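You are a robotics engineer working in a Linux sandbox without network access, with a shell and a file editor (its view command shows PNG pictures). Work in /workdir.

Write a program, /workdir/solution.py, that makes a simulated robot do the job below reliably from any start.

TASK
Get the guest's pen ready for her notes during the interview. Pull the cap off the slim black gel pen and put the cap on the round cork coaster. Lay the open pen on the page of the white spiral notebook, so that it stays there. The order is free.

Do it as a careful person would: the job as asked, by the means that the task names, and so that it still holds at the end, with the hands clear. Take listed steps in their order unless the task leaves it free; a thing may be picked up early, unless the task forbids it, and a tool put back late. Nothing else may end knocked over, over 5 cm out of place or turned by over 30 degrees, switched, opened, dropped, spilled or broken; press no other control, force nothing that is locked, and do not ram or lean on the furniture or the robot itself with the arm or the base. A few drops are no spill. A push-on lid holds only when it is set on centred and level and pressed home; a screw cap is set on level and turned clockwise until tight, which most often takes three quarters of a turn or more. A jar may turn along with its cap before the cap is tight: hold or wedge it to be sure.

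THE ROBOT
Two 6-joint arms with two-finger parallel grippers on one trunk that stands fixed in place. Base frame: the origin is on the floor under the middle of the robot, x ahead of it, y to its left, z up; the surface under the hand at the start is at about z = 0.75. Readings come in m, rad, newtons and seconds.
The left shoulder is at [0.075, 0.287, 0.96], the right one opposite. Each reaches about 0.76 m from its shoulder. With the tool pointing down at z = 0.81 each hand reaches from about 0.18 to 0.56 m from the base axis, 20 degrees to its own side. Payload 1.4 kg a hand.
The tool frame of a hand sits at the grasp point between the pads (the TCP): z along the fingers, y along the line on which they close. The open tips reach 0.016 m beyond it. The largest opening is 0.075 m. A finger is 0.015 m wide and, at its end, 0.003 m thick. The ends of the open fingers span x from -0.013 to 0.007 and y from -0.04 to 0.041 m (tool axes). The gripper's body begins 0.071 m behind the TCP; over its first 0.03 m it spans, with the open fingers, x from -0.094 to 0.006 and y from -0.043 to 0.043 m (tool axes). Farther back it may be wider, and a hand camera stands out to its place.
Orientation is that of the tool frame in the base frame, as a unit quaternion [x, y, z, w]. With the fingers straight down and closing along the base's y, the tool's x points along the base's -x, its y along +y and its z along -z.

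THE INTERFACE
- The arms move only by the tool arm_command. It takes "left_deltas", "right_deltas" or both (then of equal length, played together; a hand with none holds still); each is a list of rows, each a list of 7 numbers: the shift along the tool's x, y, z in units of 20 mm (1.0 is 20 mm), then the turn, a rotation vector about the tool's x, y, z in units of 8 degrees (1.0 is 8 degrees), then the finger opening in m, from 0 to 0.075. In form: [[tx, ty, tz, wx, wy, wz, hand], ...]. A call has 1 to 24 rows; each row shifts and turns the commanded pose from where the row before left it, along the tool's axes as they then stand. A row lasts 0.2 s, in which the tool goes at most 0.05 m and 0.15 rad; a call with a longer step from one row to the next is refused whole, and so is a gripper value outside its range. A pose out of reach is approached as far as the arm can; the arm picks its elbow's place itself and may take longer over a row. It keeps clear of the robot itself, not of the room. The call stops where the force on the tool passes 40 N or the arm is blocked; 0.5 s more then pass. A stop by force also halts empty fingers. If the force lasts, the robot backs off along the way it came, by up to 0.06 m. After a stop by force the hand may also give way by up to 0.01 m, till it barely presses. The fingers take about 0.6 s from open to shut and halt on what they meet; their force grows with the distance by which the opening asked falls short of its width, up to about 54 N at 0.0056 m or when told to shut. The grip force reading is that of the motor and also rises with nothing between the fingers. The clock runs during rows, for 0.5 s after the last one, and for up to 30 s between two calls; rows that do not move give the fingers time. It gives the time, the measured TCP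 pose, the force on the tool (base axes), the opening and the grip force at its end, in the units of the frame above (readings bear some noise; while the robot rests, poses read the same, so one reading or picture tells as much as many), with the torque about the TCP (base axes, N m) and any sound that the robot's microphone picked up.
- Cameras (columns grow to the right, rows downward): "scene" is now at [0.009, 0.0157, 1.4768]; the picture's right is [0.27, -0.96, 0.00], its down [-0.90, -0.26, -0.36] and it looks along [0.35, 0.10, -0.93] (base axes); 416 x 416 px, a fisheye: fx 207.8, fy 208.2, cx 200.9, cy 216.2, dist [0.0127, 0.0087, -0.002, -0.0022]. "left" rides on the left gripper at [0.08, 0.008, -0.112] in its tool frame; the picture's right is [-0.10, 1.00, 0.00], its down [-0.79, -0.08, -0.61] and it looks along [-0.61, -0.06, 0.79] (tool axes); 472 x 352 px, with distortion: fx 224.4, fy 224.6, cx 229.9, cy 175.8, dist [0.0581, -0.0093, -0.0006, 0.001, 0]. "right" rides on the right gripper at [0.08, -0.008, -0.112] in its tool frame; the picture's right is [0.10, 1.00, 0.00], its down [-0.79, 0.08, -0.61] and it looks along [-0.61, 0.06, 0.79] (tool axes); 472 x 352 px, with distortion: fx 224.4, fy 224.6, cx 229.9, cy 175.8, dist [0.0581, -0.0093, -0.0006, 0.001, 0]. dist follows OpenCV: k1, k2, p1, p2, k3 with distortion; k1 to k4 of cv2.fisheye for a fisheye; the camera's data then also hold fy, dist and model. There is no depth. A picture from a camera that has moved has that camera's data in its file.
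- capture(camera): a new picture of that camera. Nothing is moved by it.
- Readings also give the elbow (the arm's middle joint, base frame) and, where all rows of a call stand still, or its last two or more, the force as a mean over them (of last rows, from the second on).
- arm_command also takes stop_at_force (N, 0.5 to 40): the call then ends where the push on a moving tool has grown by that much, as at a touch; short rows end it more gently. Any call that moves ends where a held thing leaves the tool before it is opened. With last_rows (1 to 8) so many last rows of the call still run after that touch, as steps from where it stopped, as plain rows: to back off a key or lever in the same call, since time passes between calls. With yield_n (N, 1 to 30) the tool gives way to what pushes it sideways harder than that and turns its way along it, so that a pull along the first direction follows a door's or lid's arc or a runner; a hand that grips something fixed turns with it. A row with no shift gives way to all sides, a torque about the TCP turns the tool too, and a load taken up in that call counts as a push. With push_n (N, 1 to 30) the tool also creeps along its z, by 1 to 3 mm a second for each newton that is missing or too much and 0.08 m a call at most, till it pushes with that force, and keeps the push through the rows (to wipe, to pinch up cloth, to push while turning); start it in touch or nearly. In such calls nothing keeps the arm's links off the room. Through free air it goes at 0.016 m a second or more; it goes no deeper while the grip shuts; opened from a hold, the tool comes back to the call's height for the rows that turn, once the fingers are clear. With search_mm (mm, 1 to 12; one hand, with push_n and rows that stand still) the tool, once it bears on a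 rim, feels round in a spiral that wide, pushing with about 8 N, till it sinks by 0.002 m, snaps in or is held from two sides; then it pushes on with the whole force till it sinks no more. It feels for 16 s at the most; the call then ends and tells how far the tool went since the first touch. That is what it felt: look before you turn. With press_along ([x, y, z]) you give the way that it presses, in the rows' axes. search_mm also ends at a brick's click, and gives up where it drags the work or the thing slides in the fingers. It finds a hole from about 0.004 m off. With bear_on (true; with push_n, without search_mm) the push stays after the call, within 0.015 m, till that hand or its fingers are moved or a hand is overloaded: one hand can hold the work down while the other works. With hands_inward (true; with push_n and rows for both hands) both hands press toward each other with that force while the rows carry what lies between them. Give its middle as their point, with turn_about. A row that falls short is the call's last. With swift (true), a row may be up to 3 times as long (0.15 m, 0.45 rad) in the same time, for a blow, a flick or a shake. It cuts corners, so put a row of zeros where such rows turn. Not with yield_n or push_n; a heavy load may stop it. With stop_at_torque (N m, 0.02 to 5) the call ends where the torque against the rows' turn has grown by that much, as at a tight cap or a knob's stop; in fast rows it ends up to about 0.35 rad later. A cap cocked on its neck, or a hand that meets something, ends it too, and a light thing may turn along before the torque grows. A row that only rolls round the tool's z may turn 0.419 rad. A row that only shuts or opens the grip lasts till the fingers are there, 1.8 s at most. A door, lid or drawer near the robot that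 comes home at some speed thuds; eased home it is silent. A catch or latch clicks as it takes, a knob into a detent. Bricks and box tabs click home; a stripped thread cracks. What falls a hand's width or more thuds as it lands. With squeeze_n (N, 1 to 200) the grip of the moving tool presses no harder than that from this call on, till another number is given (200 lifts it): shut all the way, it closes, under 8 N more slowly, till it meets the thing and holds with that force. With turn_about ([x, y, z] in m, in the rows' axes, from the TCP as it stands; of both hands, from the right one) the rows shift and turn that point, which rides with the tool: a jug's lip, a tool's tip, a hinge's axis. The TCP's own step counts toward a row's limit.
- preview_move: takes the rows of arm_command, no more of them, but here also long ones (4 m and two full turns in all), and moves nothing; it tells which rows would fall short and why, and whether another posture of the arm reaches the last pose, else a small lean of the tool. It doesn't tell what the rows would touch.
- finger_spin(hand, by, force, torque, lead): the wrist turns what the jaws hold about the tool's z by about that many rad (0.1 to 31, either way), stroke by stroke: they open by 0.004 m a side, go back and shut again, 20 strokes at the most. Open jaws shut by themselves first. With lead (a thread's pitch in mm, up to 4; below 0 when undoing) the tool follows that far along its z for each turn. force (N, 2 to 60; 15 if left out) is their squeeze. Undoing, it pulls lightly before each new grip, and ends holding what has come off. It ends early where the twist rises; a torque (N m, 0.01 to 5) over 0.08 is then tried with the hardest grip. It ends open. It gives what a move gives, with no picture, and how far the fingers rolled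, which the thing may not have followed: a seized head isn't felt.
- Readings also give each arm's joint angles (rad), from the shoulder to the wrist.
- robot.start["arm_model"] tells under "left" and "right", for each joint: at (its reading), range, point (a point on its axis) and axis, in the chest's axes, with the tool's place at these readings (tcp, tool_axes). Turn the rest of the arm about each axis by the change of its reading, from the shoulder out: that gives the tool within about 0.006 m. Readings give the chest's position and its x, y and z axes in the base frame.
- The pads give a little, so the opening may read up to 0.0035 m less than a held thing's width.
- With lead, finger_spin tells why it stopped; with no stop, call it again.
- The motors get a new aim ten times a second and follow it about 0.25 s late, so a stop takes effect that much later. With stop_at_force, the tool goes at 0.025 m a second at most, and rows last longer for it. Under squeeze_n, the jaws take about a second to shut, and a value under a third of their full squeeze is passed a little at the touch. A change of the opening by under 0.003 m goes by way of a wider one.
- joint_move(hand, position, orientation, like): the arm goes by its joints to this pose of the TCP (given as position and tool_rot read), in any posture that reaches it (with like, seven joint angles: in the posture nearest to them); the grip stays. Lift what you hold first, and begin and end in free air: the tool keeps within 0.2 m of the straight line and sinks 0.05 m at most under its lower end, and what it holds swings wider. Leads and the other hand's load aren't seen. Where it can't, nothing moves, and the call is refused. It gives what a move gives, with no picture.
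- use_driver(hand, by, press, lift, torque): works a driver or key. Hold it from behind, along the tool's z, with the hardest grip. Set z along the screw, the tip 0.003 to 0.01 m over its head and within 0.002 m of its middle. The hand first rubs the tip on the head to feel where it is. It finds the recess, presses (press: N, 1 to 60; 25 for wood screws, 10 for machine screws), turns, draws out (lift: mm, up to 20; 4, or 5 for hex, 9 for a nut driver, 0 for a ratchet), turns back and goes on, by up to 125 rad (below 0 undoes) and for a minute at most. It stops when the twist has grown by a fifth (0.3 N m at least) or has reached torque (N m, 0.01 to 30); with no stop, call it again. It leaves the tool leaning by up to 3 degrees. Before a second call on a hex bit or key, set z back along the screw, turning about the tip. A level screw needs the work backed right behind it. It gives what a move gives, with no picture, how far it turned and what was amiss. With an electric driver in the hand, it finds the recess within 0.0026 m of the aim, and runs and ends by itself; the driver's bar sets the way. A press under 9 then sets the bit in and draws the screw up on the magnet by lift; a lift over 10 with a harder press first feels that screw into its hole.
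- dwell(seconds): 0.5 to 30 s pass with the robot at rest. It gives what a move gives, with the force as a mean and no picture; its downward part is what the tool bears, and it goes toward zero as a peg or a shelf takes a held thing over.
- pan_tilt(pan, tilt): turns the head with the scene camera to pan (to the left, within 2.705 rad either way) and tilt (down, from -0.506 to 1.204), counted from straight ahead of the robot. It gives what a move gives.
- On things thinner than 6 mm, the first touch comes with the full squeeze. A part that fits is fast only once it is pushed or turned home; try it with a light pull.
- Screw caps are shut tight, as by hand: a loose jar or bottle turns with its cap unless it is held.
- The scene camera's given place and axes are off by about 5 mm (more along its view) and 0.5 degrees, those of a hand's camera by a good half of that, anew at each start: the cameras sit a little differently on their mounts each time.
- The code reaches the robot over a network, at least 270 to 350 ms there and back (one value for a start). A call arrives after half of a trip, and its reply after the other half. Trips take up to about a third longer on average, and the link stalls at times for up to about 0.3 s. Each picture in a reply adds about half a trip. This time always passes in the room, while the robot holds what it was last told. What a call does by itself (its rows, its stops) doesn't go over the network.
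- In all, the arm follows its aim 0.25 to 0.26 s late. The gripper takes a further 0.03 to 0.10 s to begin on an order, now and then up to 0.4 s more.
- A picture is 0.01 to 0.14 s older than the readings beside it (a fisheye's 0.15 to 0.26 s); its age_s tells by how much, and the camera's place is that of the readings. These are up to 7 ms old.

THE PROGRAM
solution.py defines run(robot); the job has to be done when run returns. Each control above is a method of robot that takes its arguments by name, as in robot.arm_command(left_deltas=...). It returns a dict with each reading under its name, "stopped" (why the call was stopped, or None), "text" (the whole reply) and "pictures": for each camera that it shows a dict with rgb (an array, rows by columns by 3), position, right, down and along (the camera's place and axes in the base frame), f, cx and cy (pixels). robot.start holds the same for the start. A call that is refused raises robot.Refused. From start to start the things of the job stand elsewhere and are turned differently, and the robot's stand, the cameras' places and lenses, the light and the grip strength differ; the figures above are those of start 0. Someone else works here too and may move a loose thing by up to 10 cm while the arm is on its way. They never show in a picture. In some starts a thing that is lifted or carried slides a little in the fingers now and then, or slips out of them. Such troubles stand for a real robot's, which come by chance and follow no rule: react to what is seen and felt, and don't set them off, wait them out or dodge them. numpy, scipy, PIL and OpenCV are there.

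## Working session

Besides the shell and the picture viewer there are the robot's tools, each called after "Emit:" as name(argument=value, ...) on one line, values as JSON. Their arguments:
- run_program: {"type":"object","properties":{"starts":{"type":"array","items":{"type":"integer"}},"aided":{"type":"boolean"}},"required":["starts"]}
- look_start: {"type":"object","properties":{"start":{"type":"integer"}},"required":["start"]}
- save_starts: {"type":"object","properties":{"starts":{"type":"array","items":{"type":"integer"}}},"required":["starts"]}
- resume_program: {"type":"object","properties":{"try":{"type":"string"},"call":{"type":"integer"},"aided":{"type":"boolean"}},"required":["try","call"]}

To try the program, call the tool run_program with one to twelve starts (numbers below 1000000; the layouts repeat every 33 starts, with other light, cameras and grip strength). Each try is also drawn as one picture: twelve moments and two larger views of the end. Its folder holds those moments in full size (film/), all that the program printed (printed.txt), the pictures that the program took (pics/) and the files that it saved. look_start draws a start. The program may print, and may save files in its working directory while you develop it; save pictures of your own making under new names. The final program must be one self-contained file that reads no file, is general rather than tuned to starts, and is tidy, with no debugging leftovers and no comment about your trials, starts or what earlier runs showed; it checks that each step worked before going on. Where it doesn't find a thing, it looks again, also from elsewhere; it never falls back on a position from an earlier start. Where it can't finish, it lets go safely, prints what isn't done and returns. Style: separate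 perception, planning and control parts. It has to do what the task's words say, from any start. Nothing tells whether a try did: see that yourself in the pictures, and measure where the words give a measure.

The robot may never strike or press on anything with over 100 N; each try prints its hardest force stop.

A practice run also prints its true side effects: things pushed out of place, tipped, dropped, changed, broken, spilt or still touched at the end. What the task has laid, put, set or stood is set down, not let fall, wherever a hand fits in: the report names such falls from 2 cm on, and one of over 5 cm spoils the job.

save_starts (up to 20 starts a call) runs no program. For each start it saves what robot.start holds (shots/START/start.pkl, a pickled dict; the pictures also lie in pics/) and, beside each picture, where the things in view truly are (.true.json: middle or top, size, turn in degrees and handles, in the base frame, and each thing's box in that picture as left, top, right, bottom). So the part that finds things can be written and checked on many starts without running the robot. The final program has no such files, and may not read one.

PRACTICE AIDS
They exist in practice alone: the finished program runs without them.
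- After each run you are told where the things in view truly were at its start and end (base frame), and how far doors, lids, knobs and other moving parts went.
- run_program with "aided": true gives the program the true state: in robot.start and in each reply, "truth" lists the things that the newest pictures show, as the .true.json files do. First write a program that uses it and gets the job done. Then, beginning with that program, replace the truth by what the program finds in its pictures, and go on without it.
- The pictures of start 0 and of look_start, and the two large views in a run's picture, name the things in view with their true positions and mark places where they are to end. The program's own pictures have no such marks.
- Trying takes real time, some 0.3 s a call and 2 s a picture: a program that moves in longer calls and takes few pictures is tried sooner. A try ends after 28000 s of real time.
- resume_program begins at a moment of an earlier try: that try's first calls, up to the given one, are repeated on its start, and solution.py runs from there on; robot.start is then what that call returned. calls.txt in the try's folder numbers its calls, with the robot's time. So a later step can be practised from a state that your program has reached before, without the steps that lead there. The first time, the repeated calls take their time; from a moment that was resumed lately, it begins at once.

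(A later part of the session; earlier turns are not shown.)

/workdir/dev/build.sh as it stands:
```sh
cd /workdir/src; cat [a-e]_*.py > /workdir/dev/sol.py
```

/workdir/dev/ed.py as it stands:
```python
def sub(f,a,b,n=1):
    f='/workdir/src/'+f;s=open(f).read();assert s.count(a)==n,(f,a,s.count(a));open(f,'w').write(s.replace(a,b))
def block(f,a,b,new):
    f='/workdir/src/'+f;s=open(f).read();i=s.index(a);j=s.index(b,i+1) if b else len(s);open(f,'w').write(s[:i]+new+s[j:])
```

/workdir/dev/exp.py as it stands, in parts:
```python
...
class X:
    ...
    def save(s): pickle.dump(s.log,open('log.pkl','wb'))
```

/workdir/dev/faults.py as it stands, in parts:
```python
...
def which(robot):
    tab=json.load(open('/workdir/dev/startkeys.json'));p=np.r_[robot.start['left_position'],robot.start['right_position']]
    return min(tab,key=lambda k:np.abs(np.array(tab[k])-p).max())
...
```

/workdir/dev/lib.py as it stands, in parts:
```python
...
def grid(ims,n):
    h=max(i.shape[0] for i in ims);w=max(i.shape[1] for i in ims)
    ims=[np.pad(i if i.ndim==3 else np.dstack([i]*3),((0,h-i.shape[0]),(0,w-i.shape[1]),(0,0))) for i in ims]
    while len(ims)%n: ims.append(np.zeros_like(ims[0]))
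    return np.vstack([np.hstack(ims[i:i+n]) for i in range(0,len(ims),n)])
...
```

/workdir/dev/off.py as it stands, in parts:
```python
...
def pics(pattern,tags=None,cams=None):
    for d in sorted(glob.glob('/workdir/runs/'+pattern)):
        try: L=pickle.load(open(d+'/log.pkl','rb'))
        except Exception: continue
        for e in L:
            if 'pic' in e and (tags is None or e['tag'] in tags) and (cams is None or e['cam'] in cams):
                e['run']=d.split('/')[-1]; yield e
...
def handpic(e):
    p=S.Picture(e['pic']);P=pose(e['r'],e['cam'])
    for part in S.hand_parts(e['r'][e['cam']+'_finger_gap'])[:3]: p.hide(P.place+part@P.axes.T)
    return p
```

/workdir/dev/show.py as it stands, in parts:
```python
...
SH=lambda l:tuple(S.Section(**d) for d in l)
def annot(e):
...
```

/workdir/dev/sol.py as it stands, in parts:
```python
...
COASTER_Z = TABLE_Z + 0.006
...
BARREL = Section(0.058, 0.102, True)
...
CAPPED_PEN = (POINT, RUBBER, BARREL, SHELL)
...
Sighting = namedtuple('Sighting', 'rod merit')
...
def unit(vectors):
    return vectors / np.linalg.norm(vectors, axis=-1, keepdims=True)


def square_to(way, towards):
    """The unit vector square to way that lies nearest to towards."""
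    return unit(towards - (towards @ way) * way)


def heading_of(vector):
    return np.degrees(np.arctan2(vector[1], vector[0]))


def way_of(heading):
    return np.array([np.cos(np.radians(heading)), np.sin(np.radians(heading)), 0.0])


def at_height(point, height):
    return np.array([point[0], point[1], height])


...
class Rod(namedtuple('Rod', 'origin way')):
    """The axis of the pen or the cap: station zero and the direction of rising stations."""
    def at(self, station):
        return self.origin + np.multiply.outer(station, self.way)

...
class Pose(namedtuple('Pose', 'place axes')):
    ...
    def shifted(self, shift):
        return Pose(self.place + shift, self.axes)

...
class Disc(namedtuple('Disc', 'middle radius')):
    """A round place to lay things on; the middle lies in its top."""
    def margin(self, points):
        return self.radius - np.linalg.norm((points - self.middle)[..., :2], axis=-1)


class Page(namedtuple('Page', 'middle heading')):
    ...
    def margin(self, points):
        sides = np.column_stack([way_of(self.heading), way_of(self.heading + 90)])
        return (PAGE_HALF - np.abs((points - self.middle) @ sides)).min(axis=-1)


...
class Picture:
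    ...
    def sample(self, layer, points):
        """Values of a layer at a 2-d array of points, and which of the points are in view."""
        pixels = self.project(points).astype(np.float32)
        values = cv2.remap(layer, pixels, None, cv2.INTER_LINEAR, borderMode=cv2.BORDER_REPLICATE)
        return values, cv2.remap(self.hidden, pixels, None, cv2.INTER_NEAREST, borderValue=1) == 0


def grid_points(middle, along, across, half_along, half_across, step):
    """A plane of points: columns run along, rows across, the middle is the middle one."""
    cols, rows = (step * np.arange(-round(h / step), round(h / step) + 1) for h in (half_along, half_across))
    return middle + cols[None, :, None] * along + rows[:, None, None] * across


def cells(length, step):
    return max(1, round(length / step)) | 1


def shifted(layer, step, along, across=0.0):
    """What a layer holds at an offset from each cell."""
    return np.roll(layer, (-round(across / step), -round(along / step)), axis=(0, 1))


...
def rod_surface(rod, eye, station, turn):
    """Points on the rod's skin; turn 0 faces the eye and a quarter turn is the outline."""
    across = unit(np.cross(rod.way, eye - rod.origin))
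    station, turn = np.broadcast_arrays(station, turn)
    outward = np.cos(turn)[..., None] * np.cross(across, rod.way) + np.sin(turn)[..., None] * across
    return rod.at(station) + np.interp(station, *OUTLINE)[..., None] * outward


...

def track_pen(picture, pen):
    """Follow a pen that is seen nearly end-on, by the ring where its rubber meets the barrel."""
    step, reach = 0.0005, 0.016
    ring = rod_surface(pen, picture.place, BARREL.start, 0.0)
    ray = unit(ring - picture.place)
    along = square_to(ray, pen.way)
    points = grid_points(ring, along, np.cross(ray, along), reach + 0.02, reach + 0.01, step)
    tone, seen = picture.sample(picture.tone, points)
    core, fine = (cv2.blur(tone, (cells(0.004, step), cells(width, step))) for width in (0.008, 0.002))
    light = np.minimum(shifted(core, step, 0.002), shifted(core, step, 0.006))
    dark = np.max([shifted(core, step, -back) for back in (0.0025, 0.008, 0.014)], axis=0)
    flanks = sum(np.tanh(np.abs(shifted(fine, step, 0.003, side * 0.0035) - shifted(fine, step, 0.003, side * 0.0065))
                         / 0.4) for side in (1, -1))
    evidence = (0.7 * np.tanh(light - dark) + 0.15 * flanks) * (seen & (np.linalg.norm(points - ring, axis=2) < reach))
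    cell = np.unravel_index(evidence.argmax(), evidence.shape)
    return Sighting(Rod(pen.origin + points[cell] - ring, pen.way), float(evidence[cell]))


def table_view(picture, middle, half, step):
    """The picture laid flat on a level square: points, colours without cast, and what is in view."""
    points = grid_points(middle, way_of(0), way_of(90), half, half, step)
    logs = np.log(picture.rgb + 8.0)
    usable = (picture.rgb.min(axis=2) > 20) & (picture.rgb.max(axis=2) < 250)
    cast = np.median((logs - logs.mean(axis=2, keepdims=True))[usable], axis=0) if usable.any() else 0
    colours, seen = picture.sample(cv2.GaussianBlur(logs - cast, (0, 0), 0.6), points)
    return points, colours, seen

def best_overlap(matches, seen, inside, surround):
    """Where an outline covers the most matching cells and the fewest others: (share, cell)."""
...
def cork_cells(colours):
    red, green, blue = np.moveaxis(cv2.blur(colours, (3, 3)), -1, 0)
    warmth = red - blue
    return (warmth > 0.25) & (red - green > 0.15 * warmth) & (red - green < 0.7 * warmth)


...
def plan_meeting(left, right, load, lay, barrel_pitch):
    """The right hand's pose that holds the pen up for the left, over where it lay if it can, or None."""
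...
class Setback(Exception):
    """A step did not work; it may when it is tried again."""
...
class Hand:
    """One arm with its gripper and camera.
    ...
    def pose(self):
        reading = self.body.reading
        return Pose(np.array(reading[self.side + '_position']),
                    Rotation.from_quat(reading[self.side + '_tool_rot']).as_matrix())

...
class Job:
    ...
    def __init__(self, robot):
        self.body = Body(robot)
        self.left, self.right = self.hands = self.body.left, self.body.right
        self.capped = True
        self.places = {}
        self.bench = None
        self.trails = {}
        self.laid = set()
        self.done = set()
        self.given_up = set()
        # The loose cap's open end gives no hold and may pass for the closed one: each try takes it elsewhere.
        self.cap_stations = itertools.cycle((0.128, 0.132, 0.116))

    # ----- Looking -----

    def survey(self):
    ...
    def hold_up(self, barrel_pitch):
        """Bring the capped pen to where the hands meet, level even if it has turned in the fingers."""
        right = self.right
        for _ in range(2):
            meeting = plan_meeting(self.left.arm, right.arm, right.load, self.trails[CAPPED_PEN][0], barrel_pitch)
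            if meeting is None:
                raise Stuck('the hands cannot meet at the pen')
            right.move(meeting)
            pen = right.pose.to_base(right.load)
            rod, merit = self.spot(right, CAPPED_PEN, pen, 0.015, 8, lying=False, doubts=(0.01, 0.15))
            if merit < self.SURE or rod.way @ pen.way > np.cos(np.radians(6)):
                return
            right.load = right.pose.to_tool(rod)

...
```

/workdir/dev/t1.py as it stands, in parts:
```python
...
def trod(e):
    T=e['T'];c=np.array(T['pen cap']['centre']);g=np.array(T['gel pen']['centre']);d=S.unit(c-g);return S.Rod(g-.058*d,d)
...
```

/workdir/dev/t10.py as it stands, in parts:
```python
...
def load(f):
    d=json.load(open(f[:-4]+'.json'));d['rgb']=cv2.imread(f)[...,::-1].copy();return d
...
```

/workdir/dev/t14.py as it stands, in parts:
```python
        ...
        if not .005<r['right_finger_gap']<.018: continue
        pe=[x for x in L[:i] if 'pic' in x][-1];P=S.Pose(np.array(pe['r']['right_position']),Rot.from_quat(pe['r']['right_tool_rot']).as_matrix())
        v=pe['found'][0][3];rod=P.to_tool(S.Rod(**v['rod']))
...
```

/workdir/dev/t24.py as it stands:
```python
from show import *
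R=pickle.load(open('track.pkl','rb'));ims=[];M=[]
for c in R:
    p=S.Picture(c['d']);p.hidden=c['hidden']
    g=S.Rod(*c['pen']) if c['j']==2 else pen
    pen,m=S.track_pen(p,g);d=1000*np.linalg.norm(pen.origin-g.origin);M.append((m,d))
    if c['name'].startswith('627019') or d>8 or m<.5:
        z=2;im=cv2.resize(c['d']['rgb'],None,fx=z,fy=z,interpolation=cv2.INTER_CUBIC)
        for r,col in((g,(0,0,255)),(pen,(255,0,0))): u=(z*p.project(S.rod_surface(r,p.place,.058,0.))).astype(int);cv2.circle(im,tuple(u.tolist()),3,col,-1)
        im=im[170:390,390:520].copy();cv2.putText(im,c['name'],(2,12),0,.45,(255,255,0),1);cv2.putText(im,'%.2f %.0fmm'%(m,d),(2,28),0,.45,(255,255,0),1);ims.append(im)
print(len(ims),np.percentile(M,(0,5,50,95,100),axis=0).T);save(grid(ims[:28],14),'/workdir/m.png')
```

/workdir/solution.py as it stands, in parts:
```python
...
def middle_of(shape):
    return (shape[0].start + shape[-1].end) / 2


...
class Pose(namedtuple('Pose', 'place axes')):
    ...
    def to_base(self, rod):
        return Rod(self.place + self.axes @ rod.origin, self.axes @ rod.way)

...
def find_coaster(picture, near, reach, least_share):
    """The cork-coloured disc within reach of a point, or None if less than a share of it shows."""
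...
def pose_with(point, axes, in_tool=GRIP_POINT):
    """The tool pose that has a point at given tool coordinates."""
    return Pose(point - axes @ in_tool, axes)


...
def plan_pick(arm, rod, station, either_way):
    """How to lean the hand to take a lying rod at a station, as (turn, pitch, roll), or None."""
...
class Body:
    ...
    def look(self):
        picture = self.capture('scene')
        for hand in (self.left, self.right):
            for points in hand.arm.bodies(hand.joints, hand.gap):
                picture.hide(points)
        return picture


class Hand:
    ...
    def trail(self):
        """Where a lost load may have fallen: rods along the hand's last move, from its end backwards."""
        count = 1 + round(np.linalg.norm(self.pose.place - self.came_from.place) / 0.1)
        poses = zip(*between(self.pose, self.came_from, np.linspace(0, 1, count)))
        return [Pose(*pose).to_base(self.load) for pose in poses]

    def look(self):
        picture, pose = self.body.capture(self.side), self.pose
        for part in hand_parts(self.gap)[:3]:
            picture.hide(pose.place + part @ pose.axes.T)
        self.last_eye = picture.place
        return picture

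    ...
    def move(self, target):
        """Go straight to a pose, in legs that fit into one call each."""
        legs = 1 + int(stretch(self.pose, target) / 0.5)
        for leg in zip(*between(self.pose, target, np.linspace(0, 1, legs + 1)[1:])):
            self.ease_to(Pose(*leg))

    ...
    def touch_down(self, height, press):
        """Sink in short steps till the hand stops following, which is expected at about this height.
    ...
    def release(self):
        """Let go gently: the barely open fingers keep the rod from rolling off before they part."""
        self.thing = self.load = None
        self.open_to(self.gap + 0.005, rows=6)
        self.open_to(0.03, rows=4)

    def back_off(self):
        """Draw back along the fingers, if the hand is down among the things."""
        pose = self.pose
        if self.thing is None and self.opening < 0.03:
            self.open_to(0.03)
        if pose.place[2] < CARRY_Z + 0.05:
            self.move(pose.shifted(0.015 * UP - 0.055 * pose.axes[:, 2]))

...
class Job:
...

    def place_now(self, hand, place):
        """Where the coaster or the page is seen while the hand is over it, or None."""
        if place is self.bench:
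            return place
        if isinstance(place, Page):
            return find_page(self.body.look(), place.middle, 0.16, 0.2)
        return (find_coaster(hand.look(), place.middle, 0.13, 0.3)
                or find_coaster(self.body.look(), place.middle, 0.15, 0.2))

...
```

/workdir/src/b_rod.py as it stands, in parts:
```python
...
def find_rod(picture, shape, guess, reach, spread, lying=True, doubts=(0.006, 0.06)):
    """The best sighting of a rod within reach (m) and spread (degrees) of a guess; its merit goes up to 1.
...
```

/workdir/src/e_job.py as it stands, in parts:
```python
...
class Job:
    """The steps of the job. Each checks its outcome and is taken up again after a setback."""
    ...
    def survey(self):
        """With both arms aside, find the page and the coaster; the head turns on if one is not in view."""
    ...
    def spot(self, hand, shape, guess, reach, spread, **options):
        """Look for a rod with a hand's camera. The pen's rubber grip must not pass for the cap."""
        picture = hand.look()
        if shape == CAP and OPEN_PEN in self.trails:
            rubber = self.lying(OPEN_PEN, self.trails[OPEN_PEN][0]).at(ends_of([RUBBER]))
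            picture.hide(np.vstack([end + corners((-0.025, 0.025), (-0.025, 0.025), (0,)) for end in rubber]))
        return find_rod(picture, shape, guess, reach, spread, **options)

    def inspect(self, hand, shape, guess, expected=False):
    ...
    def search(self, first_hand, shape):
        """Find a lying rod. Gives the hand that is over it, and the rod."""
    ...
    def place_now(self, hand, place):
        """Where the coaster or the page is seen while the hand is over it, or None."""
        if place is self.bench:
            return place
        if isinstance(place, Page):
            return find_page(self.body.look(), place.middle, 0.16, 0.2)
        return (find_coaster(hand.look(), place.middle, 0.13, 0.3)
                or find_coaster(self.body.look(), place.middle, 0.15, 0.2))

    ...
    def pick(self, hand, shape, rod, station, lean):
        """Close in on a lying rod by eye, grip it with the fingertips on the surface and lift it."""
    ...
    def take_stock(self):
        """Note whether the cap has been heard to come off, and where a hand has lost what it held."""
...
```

```bash
cd /workdir/dev; python - <<'E'
from ed import *
block('b_rod.py','def track_pen',None,'''def track_pen(picture, pen):
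    """Follow a pen that is seen nearly end-on, by the ring where its rubber meets the barrel.

    The ring is a narrow step from dark to light, with the light point before it and the dark cap behind.
    """
    step, reach = 0.0005, 0.018
    ring = rod_surface(pen, picture.place, BARREL.start, 0.0)
    ray = unit(ring - picture.place)
    along = square_to(ray, pen.way)
    points = grid_points(ring, along, np.cross(ray, along), reach + 0.032, reach + 0.01, step)
    tone, seen = picture.sample(picture.tone, points)
    core, fine = (cv2.blur(tone, (cells(0.004, step), cells(width, step))) for width in (0.008, 0.002))
    light = np.minimum(shifted(core, step, 0.002), shifted(core, step, 0.006))
    dark = np.max([shifted(core, step, -back) for back in (0.0025, 0.008, 0.014)], axis=0)
    point = np.max([shifted(fine, step, -back) for back in np.linspace(0.018, 0.03, 7)], axis=0)
    cap = np.min([shifted(core, step, ahead) for ahead in np.linspace(0.008, 0.018, 6)], axis=0)
    flanks = sum(np.tanh(np.abs(shifted(fine, step, 0.003, side * 0.0035) - shifted(fine, step, 0.003, side * 0.0065))
                         / 0.4) for side in (1, -1))
    ends = np.tanh((point - dark) / 0.5) + np.tanh((light - cap) / 0.5)
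    off = np.linalg.norm(points - ring, axis=2) / reach
    evidence = (0.7 * np.tanh(light - dark) + 0.15 * (flanks + ends) - 0.13 * off ** 2) * (seen & (off < 1))
    cell = np.unravel_index(evidence.argmax(), evidence.shape)
    return Sighting(Rod(pen.origin + points[cell] - ring, pen.way), float(evidence[cell]))


''')
sub('e_job.py','''        self.cap_stations = itertools.cycle((0.128, 0.132, 0.116))
''','''        self.cap_stations = itertools.cycle((0.128, 0.132, 0.116))
        # Each try shows the held pen to the left hand against another background.
        self.meeting_shifts = itertools.cycle(((0.0, 0.0, 0.0), (-0.03, 0.0, 0.0), (0.0, 0.03, 0.0)))
''')
sub('e_job.py','''        right = self.right
        for _ in range(2):
            meeting = plan_meeting(self.left.arm, right.arm, right.load, self.trails[CAPPED_PEN][0], barrel_pitch)
''','''        right, lay = self.right, self.trails[CAPPED_PEN][0]
        lay = Rod(lay.origin + next(self.meeting_shifts), lay.way)
        for _ in range(2):
            meeting = plan_meeting(self.left.arm, right.arm, right.load, lay, barrel_pitch)
''')
E
sh build.sh; grep -n -B5 "^def table_view" sol.py; sed -i "s/^for c in R:/for c in [c for c in R if not (c['name'].startswith('100:') and int(c['name'][4:])>90)]:/; s/g=S.Rod(\*c\['pen'\]) if/g=S.Rod(*c['pen']) if/" t24.py; python t24.py
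cat > miss.py <<'E'
import sys; sys.path.insert(0,'/workdir/dev')
import numpy as np, harness
S=harness.S
def run(robot):
    g=S.Hand.grip;n=[0]
    def grip(h,thing,load):
        if h.side=='left' and n[0]<2:
            n[0]+=1;raise S.Setback('injected miss at %s'%np.round(h.pose.place,3))
        return g(h,thing,load)
    S.Hand.grip=grip
    harness.go(robot)
E
cp miss.py ../solution.py
```

```text
417-    evidence = (0.7 * np.tanh(light - dark) + 0.15 * (flanks + ends) - 0.13 * off ** 2) * (seen & (off < 1))
418-    cell = np.unravel_index(evidence.argmax(), evidence.shape)
419-    return Sighting(Rod(pen.origin + points[cell] - ring, pen.way), float(evidence[cell]))
420-
421-
422:def table_view(picture, middle, half, step):
20 [[ 0.532  0.663  0.847  0.978  1.037]
 [ 0.     0.5    1.932  9.112 12.042]]
```

View /workdir/m.png

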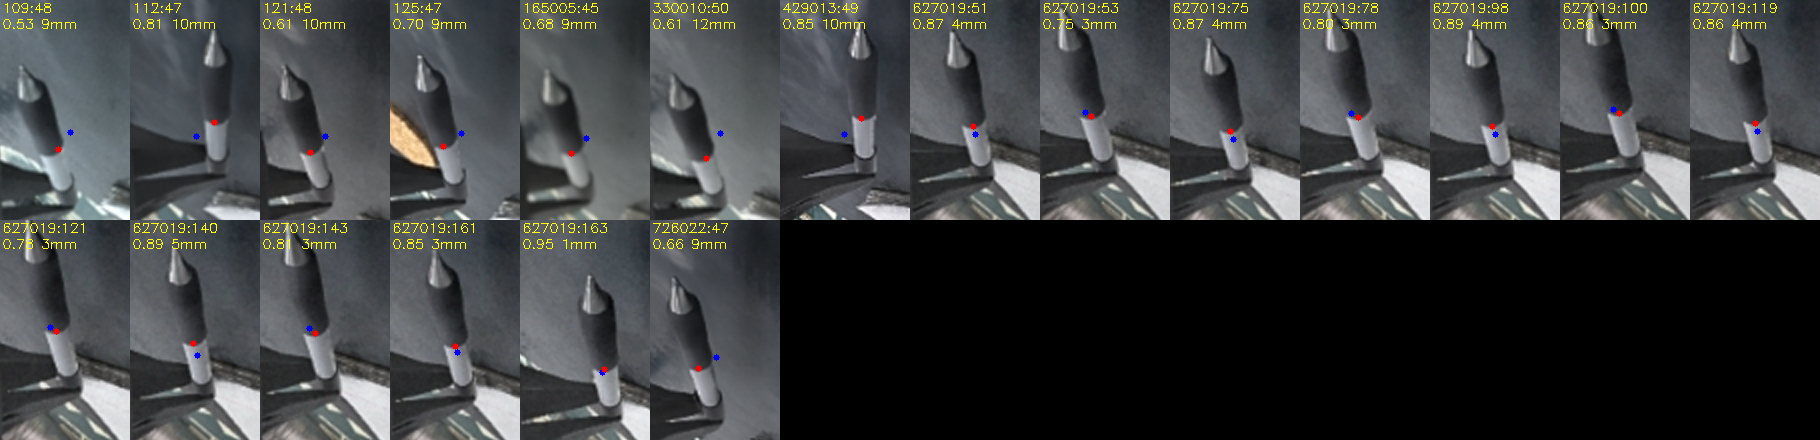

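Emit:
run_program(starts=[627019,29,6], aided=true)

```text
start 627019: the program ran to its end; ended at 285 s after 117 calls; force stops 0; side effects: none; picture: runs/024_start627019/film.png
truly, at the start (base frame, m): gel pen middle [0.47, -0.189, 0.755], turned -120.0 degrees; coaster middle [0.536, -0.403, 0.753], turned 16.0 degrees; spiral notebook middle [0.601, -0.023, 0.761], turned 45.0 degrees; pen cap middle [0.532, -0.226, 0.756], turned -120.0 degrees; sponge middle [0.55, -0.54, 0.766]
truly, at the end (base frame, m): gel pen middle [0.606, -0.026, 0.768], turned -115.0 degrees; coaster middle [0.535, -0.402, 0.753], turned 16.0 degrees; spiral notebook middle [0.601, -0.022, 0.761], turned 45.0 degrees; lid middle [0.24, -0.48, 0.96], turned 20.0 degrees; water bottle middle [0.24, -0.48, 0.856], turned 20.0 degrees; tall glass middle [0.31, -0.58, 0.825], turned 0.0 degrees; mug middle [0.32, -0.74, 0.797], turned -160.0 degrees; dial middle [0.47, -0.67, 0.798], turned to 0.0 degrees (shut 0.0, open 355.0); kitchen timer middle [0.47, -0.67, 0.767], turned 10.0 degrees; sponge middle [0.55, -0.54, 0.766]; pen cap middle [0.535, -0.395, 0.762], turned -111.0 degrees; highlighter cap middle [0.634, -0.554, 0.759], turned 98.0 degrees
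truly, parts that move: dial turns from 0 (shut) to 355 (open) degrees: 0 at the start, 0 to 0 on the way, 0 at the end; guest boom forearm turns from 0 (shut) to 45 (open) degrees: -0 at the start, -0 to -0 on the way, -0 at the end; guest boom arm turns from 0 (shut) to 45 (open) degrees: -0 at the start, -0 to -0 on the way, -0 at the end; guest pop screen turns from 0 (shut) to 150 (open) degrees: -0 at the start, -0 to -0 on the way, -0 at the end; guest shock mount turns from 0 (shut) to 20 (open) degrees: -0 at the start, -0 to -0 on the way, -0 at the end; guest microphone clamp slides from -2 (shut) to 3 (open) mm: -0 at the start, -0 to -0 on the way, -0 at the end
Setback: injected miss at [ 0.442 -0.178  0.803].
Setback: injected miss at [ 0.407 -0.179  0.803].
Done.
calls 117 t 284 cpu 26

start 29: the program ran to its end; ended at 538 s after 248 calls; force stops 0; side effects: none; picture: runs/024_start29/film.png
truly, at the start (base frame, m): gel pen middle [0.57, -0.089, 0.755], turned -120.0 degrees; coaster middle [0.685, -0.212, 0.753], turned -81.0 degrees; spiral notebook middle [0.701, 0.077, 0.761], turned 45.0 degrees; water bottle middle [0.34, -0.38, 0.856], turned 20.0 degrees; pen cap middle [0.632, -0.126, 0.756], turned -120.0 degrees; sponge middle [0.65, -0.44, 0.766]
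truly, at the end (base frame, m): gel pen middle [0.502, -0.048, 0.755], turned -110.0 degrees; coaster middle [0.685, -0.212, 0.753], turned -81.0 degrees; spiral notebook middle [0.701, 0.077, 0.761], turned 45.0 degrees; lid middle [0.34, -0.38, 0.96], turned 20.0 degrees; water bottle middle [0.34, -0.38, 0.856], turned 20.0 degrees; tall glass middle [0.41, -0.48, 0.825], turned 0.0 degrees; mug middle [0.42, -0.64, 0.797], turned -160.0 degrees; dial middle [0.57, -0.57, 0.798], turned to 0.0 degrees (shut 0.0, open 355.0); kitchen timer middle [0.57, -0.57, 0.767], turned 10.0 degrees
truly, parts that move: dial turns from 0 (shut) to 355 (open) degrees: 0 at the start, 0 to 0 on the way, 0 at the end; guest boom arm turns from 0 (shut) to 45 (open) degrees: -0 at the start, -0 to -0 on the way, -0 at the end; guest boom forearm turns from 0 (shut) to 45 (open) degrees: -0 at the start, -0 to -0 on the way, -0 at the end; guest shock mount turns from 0 (shut) to 20 (open) degrees: -0 at the start, -0 to -0 on the way, -0 at the end; guest microphone clamp slides from -2 (shut) to 3 (open) mm: -0 at the start, -0 to -0 on the way, -0 at the end; guest pop screen turns from 0 (shut) to 150 (open) degrees: -0 at the start, -0 to -0 on the way, -0 at the end
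Setback: injected miss at [ 0.488 -0.096  0.813].
Setback: the right hand lost its hold.
Setback: injected miss at [ 0.466 -0.012  0.815].
Setback: the place to lay it on is not to be seen.
Setback: the place to lay it on is not to be seen.
Setback: the place to lay it on is not to be seen.
Setback: the place to lay it on is not to be seen.
Setback: the place to lay it on is not to be seen.
Setback: the place to lay it on is not to be seen.
Setback: the place to lay it on is not to be seen.
Setback: the place to lay it on is not to be seen.
Setback: the place to lay it on is not to be seen.
Setback: the place to lay it on is not to be seen.
Setback: the place to lay it on is not to be seen.
Setback: the place to lay it on is not to be seen.
Giving up: too many tries failed.
Not done: put the cap on the coaster; lay the open pen on the page.
calls 248 t 538 cpu 54

start 6: the program ran to its end; ended at 265 s after 112 calls; force stops 0; side effects: none; picture: runs/024_start6/film.png
truly, at the start (base frame, m): gel pen middle [0.47, -0.089, 0.755], turned -120.0 degrees; coaster middle [0.4, -0.237, 0.753], turned -156.0 degrees; spiral notebook middle [0.601, 0.077, 0.761], turned 45.0 degrees; pen cap middle [0.532, -0.126, 0.756], turned -120.0 degrees; water bottle middle [0.24, -0.38, 0.856], turned 19.0 degrees; sponge middle [0.55, -0.44, 0.766]; guest pop screen middle [0.716, 0.331, 1.06], turned to -0.0 degrees (shut 0.0, open 150.0); highlighter cap middle [0.634, -0.454, 0.759], turned 98.0 degrees; guest microphone middle [0.786, 0.294, 0.982], turned -28.0 degrees; marker pen middle [0.69, -0.39, 0.758], turned 85.0 degrees
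truly, at the end (base frame, m): gel pen middle [0.592, 0.067, 0.768], turned -115.0 degrees; coaster middle [0.401, -0.237, 0.753], turned -156.0 degrees; spiral notebook middle [0.601, 0.077, 0.761], turned 45.0 degrees; lid middle [0.24, -0.38, 0.96], turned 19.0 degrees; tall glass middle [0.31, -0.48, 0.825], turned 0.0 degrees; water bottle middle [0.24, -0.38, 0.856], turned 19.0 degrees; mug middle [0.32, -0.64, 0.797], turned -160.0 degrees; dial middle [0.47, -0.57, 0.798], turned to 0.0 degrees (shut 0.0, open 355.0); kitchen timer middle [0.47, -0.57, 0.767], turned 10.0 degrees; sponge middle [0.55, -0.44, 0.766]; pen cap middle [0.402, -0.241, 0.762], turned -114.0 degrees; highlighter cap middle [0.634, -0.454, 0.759], turned 98.0 degrees
truly, parts that move: guest pop screen turns from 0 (shut) to 150 (open) degrees: -0 at the start, -0 to -0 on the way, -0 at the end; dial turns from 0 (shut) to 355 (open) degrees: 0 at the start, 0 to 0 on the way, 0 at the end; guest boom forearm turns from 0 (shut) to 45 (open) degrees: -0 at the start, -0 to -0 on the way, -0 at the end; guest boom arm turns from 0 (shut) to 45 (open) degrees: -0 at the start, -0 to -0 on the way, -0 at the end; guest shock mount turns from 0 (shut) to 20 (open) degrees: -0 at the start, -0 to -0 on the way, -0 at the end
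Setback: injected miss at [ 0.448 -0.086  0.809].
Setback: injected miss at [ 0.419 -0.086  0.809].
Done.
calls 112 t 264 cpu 26
```

```bash
cd /workdir; cp dev/sol_v5.py solution.py; cd dev; cat > t26.py <<'E'
from show import *
P=[e for e in pics('024_start29') if 'place_now' in e['tag']]
ims=[]
for e in P[:8]:
    n,a,k,v=e['found'][0];print(e['n'],e['cam'],n,np.round(a[0],2),a[1:],v is not None,e['r']['right_position'],e['r']['left_position'])
    im=cv2.resize(e['pic']['rgb'],(400,300));cv2.putText(im,str(e['n']),(3,20),0,.6,(255,255,0),1);ims.append(im)
print(len(P),[(e['n'],e['cam'][0],e['found'][0][0][5]) for e in P[-6:]])
save(grid(ims[:8],4),'/workdir/m.png')
E
python t26.py
```

```text
143 right find_coaster [ 0.69 -0.21  0.76] [0.13, 0.3] True [0.6964, -0.21, 0.8144] [0.6495, 0.0914, 0.8094]
145 right find_coaster [ 0.67 -0.2   0.76] [0.13, 0.3] False [0.6684, -0.2057, 0.8051] [0.6497, 0.0915, 0.8095]
146 scene find_coaster [ 0.67 -0.2   0.76] [0.15, 0.2] False [0.6684, -0.2057, 0.8051] [0.6497, 0.0915, 0.8095]
148 right find_coaster [ 0.67 -0.2   0.76] [0.13, 0.3] False [0.5848, -0.1678, 0.8138] [0.6499, 0.0916, 0.8097]
149 scene find_coaster [ 0.67 -0.2   0.76] [0.15, 0.2] False [0.5848, -0.1678, 0.8138] [0.6499, 0.0916, 0.8097]
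151 right find_coaster [ 0.67 -0.2   0.76] [0.13, 0.3] False [0.6688, -0.2052, 0.8125] [0.6501, 0.0913, 0.8099]
152 scene find_coaster [ 0.67 -0.2   0.76] [0.15, 0.2] False [0.6688, -0.2052, 0.8125] [0.6501, 0.0913, 0.8099]
154 right find_coaster [ 0.67 -0.2   0.76] [0.13, 0.3] False [0.5862, -0.1666, 0.8195] [0.6503, 0.0914, 0.8099]
49 [(208, 'r', 'c'), (209, 's', 'c'), (211, 'r', 'c'), (212, 's', 'c'), (214, 'r', 'c'), (215, 's', 'c')]
```

View /workdir/m.png

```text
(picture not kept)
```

```bash
cd /workdir/dev; python - <<'E'
import pickle,numpy as np
L=pickle.load(open('../runs/024_start29/log.pkl','rb'))
for e in L:
    if 126<=e['n']<=145 or 216<=e['n']<=222:
        r=e['r'];T=e['T']
        print(e['n'],'/'.join(e['tag'].split('/')[-3:]),'L',r['left_finger_gap'],'R',r['right_finger_gap'],[l for l in r['text'].splitlines() if 'heard' in l] if 'kw' in e else (T['gel pen']['centre'],T['pen cap']['centre']))
E
```

```text
126 hold_up/move/ease_to L 0.05 R 0.0094 []
127 uncap/hold_up/spot L 0.05 R 0.0094 ([0.535, -0.042, 0.791], [0.464, -0.038, 0.784])
128 go_high/move/ease_to L 0.05 R 0.0094 []
129 travel/move/ease_to L 0.05 R 0.0094 []
130 uncap/take_barrel/spot L 0.05 R 0.0094 ([0.535, -0.043, 0.791], [0.463, -0.039, 0.784])
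131 travel/move/ease_to L 0.05 R 0.0094 []
132 uncap/take_barrel/spot L 0.05 R 0.0094 ([0.535, -0.043, 0.791], [0.463, -0.039, 0.784])
133 take_barrel/move/ease_to L 0.05 R 0.0094 []
134 uncap/take_barrel L 0.05 R 0.0094 ([0.535, -0.043, 0.791], [0.463, -0.039, 0.784])
135 take_barrel/move/ease_to L 0.05 R 0.0094 []
136 uncap/take_barrel L 0.05 R 0.0094 ([0.535, -0.043, 0.791], [0.463, -0.039, 0.784])
137 take_barrel/move/ease_to L 0.05 R 0.0094 []
138 take_barrel/grip/open_to L 0.0097 R 0.0094 []
139 uncap/move/ease_to L 0.0097 R 0.0094 ['heard: pop']
140 make_room/move/ease_to L 0.0097 R 0.0094 []
141 hover/move/ease_to L 0.0097 R 0.0094 []
142 hover/move/ease_to L 0.0097 R 0.0094 []
143 deliver/lay/place_now L 0.0097 R 0.0094 ([0.675, -0.204, 0.797], [0.635, 0.099, 0.791])
144 hover/move/ease_to L 0.0097 R 0.0094 []
145 deliver/lay/place_now L 0.0097 R 0.0094 ([0.645, -0.194, 0.789], [0.635, 0.1, 0.791])
216 hover/move/ease_to L 0.0097 R 0.0094 []
217 lay/move/ease_to L 0.0097 R 0.0094 []
218 set_aside/lay/touch_down L 0.0097 R 0.0094 []
219 set_aside/lay/touch_down L 0.0097 R 0.0094 []
220 set_aside/lay/touch_down L 0.0097 R 0.0094 []
221 set_aside/lay/touch_down L 0.0094 R 0.0094 []
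222 set_aside/lay/touch_down L 0.0097 R 0.0094 []
```

```bash
cd /workdir/dev; cat > t27.py <<'E'
from show import *
P=[e for e in pics('024_start29') if 50<=e['n']<=136 and e['found']]
ims=[]
for e in P:
    n,a,k,v=e['found'][0];t=trod(e)
    print(e['n'],'/'.join(e['tag'].split('/')[-3:-1]),'%.2f'%v['merit'],'found %.0f true %.0f'%(S.heading_of(v['rod']['way']),S.heading_of(t.way)),np.round(t.at(.072)[:2],2),end=' ; ')
    if 'search' in e['tag'] or e['n'] in (130,132) or 'hold_up' in e['tag']: ims.append(annot(e))
save(grid(ims[:10],5),'/workdir/m.png')
E
python t27.py
```

```text
50 search/inspect 0.83 found -173 true 16 [0.49 0.02] ; 52 search/inspect 0.84 found -171 true 16 [0.49 0.02] ; 54 pick/follow 0.82 found -170 true 16 [0.49 0.02] ; 56 pick/follow 0.84 found -170 true 16 [0.49 0.02] ; 58 pick/follow 0.80 found -171 true 16 [0.49 0.02] ; 68 pick/follow 0.73 found -171 true 16 [0.49 0.02] ; 91 search/inspect 0.84 found -66 true 119 [ 0.55 -0.07] ; 93 pick/follow 0.71 found -68 true 119 [ 0.55 -0.07] ; 95 pick/follow 0.51 found -67 true 119 [ 0.55 -0.07] ; 97 pick/follow 0.64 found -68 true 119 [ 0.55 -0.07] ; 107 pick/follow 0.64 found -68 true 119 [ 0.55 -0.07] ; 112 uncap/hold_up 0.55 found -14 true 177 [ 0.52 -0.01] ; 115 uncap/take_barrel 0.80 found -2 true 177 [ 0.52 -0.01] ; 117 uncap/take_barrel 0.82 found -4 true 176 [ 0.52 -0.01] ; 119 uncap 0.70 found -4 true 176 [ 0.52 -0.01] ; 121 uncap 0.67 found -4 true 176 [ 0.52 -0.01] ; 127 uncap/hold_up 0.57 found -14 true 177 [ 0.52 -0.04] ; 130 uncap/take_barrel 0.79 found 0 true 177 [ 0.52 -0.04] ; 132 uncap/take_barrel 0.79 found -3 true 177 [ 0.52 -0.04] ; 134 uncap 0.73 found -3 true 177 [ 0.52 -0.04] ; 136 uncap 0.61 found -3 true 177 [ 0.52 -0.04] ; 
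```

View /workdir/m.png

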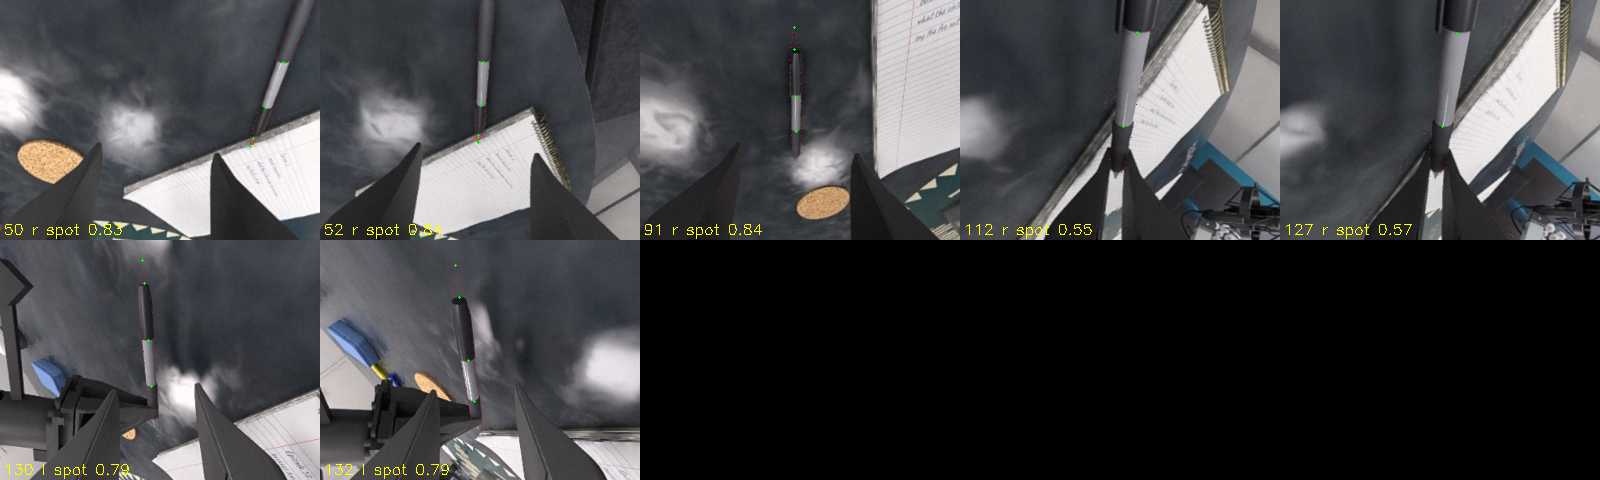

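```bash
cd /workdir/dev; cat > t28.py <<'E'
from show import *
from sol import *
def cues(p,rod):
    def tn(a,b,n=12):
        t,s=p.sample(p.tone,rod_surface(rod,p.place,np.linspace(a,b,n)[:,None],(-.6,-.3,0,.3,.6)));return np.where(s,t,np.nan)
    rub=np.nanmedian(tn(.02,.054));pt=np.nanpercentile(tn(.004,.014),75)
    ac=unit(np.cross(rod.way,p.place-rod.origin))
    t,s=p.sample(p.tone,rod.at(np.linspace(.004,.014,12))[:,None]+np.array([-.007,.007])[:,None]*ac)
    return rub,pt-rub,pt-np.median(t,axis=0).max()
import warnings;warnings.simplefilter('ignore')
D={'inspect':[],'barrel':[]};sh=[]
for e in pics('0[12][0-9]*'):
    if not e.get('found'): continue
    n,a,k,v=e['found'][0]
    if n=='find_coaster' and e['cam']!='scene':
        p=handpic(e);pts,col,seen=table_view(p,at_height(a[0],COASTER_Z),.18,.002);m=Disc(np.zeros(3),.05).margin(grid_points(0,way_of(0),way_of(90),.07,.07,.002))
        sh.append((round(float(best_overlap(cork_cells(col),seen,m>0,(m<0)&(m>-.02))[0]),2),e['run'],e['n']))
    if n!='find_rod' or SH(a[0])!=CAPPED_PEN or v['merit']<.56 or 'pen cap' not in e['T']: continue
    key='inspect' if e['tag'].endswith('inspect/spot') else 'barrel' if 'take_barrel' in e['tag'] else None
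    if not key: continue
    p=handpic(e);r=Rod(**v['rod']);f=Rod(r.at(.16),-r.way)
    if r.way@trod(e).way<0: r,f=f,r
    a,b=cues(p,r),cues(p,f);D[key].append((a[0]-b[0],a[1],a[2],b[1],b[2]))
    if e['run']=='024_start29': print(key,e['n'],np.round(D[key][-1],2))
for k,d in D.items(): print(k,len(d),'rub-shell, pt-rub, pt-flank, wrong pt-rub, wrong pt-flank\n',np.nanpercentile(d,(0,2,10,50,90,98,100),axis=0).T.round(2))
print(len(sh),sorted(x for x in sh if x[1]!='024_start29')[:6],[x[0] for x in sh if x[1]=='024_start29'][:6])
E
python t28.py
```

```text
inspect 11 [ 0.19  0.91  1.19  0.38 -0.13]
barrel 32 [ 0.35  0.82  0.91  0.37 -0.08]
barrel 34 [0.34 0.98 0.86 0.64 0.14]
inspect 50 [ 0.44   nan   nan  0.66 -0.37]
inspect 52 [0.37  nan  nan 0.83 0.1 ]
inspect 91 [ 0.12  0.58 -0.19 -0.15 -0.01]
barrel 115 [0.22 0.73 0.22 0.56 0.08]
barrel 117 [ 0.34  1.17 -0.01  0.5  -0.01]
barrel 130 [0.24 0.65 0.25 0.48 0.05]
barrel 132 [0.36 0.58 0.28 0.54 0.05]
inspect 71 rub-shell, pt-rub, pt-flank, wrong pt-rub, wrong pt-flank
 [[ 0.09  0.11  0.12  0.23  0.3   0.36  0.44]
 [ 0.58  0.72  0.81  0.88  0.91  0.94  0.95]
 [-0.19  0.94  1.07  1.16  1.24  1.26  1.39]
 [-0.15 -0.13 -0.11 -0.    0.47  0.84  1.  ]
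 [-0.37 -0.27 -0.21 -0.13 -0.02  0.06  0.1 ]]
barrel 154 rub-shell, pt-rub, pt-flank, wrong pt-rub, wrong pt-flank
 [[-0.75 -0.56 -0.32  0.13  0.3   0.36  0.37]
 [ 0.22  0.52  0.71  1.06  1.16  1.2   1.35]
 [-0.44 -0.28  0.09  0.97  1.12  1.21  1.26]
 [-0.33 -0.1   0.18  0.36  0.68  1.18  1.27]
 [-0.89 -0.65 -0.25 -0.02  0.14  0.19  0.3 ]]
132 [(0.0, '018_start29', 102), (0.27, '014_start38', 85), (0.45, '019_start29', 46), (0.48, '011_start29', 45), (0.49, '018_start29', 47), (0.49, '019_start62', 82)] [0.41, 0.29, 0.16, 0.28, 0.17, 0.28]
```

```bash
cd /workdir/dev; python - <<'E'
from ed import *
sub('b_rod.py','''def track_pen(picture, pen):''','''def right_way_round(picture, pen, likely_way):
    """The capped pen as sighted or turned end for end, since its two dark sections look much alike.

    The rubber is a little lighter than the cap, and the metal point is lighter than its flanks.
    """
    def tone_at(points, share=50):
        tone, seen = picture.sample(picture.tone, points)
        return np.percentile(tone[seen], share) if seen.mean() > 0.3 else np.nan

    def cues(rod):
        rubber, point = (rod_surface(rod, picture.place, np.linspace(*stations, 12)[:, None], np.linspace(-0.6, 0.6, 5))
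                         for stations in ((0.02, 0.054), (0.004, 0.014)))
        aside = 0.007 * unit(np.cross(rod.way, picture.place - rod.origin))
        flank = np.maximum(tone_at(point + aside), tone_at(point - aside))
        return tone_at(rubber), np.tanh(np.fmax(tone_at(point, 75) - flank, 0) / 0.5)

    turned = Rod(pen.at(2 * middle_of([BARREL])), -pen.way)
    lighter, pointed = np.subtract(cues(pen), cues(turned))
    return pen if np.nansum([np.tanh(lighter / 0.15), 1.5 * pointed, 0.5 * pen.way @ likely_way]) >= 0 else turned


def track_pen(picture, pen):''')
sub('e_job.py','''        return find_rod(picture, shape, guess, reach, spread, **options)
''','''        rod, merit = find_rod(picture, shape, guess, reach, spread, **options)
        if shape == CAPPED_PEN and spread > 90:
            rod = right_way_round(picture, rod, self.trails[shape][0].way if shape in self.trails else np.zeros(3))
        return Sighting(rod, merit)
''')
sub('e_job.py','find_coaster(hand.look(), place.middle, 0.13, 0.3)','find_coaster(hand.look(), place.middle, 0.13, 0.12)')
E
sh build.sh; cat > spin.py <<'E'
import sys; sys.path.insert(0,'/workdir/dev')
import numpy as np, harness
from scipy.spatial.transform import Rotation as R
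S=harness.S
def main(robot):
    job=S.Job(robot);job.survey();out=[]
    for i in range(7):
        try:
            job.take_stock();h,rod=job.search(job.right,S.CAPPED_PEN)
            T=robot.T;t=np.array(T['pen cap']['centre'])-T['gel pen']['centre'];out.append('%.0f/%.0f'%(S.heading_of(rod.way),S.heading_of(t)))
            if i==6: break
            job.pick(h,S.CAPPED_PEN,rod,.07,S.plan_pick(h.arm,rod,.07,True))
            P=h.pose;face=S.heading_of(-P.axes[:,0])+50
            tg=S.pose_with(np.array([.44,job.places[S.OPEN_PEN].middle[1]-.235,.756]),R.from_euler('z',50,degrees=True).as_matrix()@P.axes)
            h.move(tg.shifted(.035*S.UP));h.move(tg.shifted(.016*S.UP));h.touch_down(tg.place[2],.003)
            job.trails[S.CAPPED_PEN]=[h.pose.to_base(h.load)];h.release();h.back_off()
        except (S.Setback,S.Stuck,TypeError) as x:
            out.append(str(x)[:40])
            if job.right.thing and not job.right.lost_load: job.trails[S.CAPPED_PEN]=job.right.trail();job.right.release()
    print(out)
def run(robot): harness.go(robot,main=main)
E
cp spin.py ../solution.py
```

```text
(no output)
```

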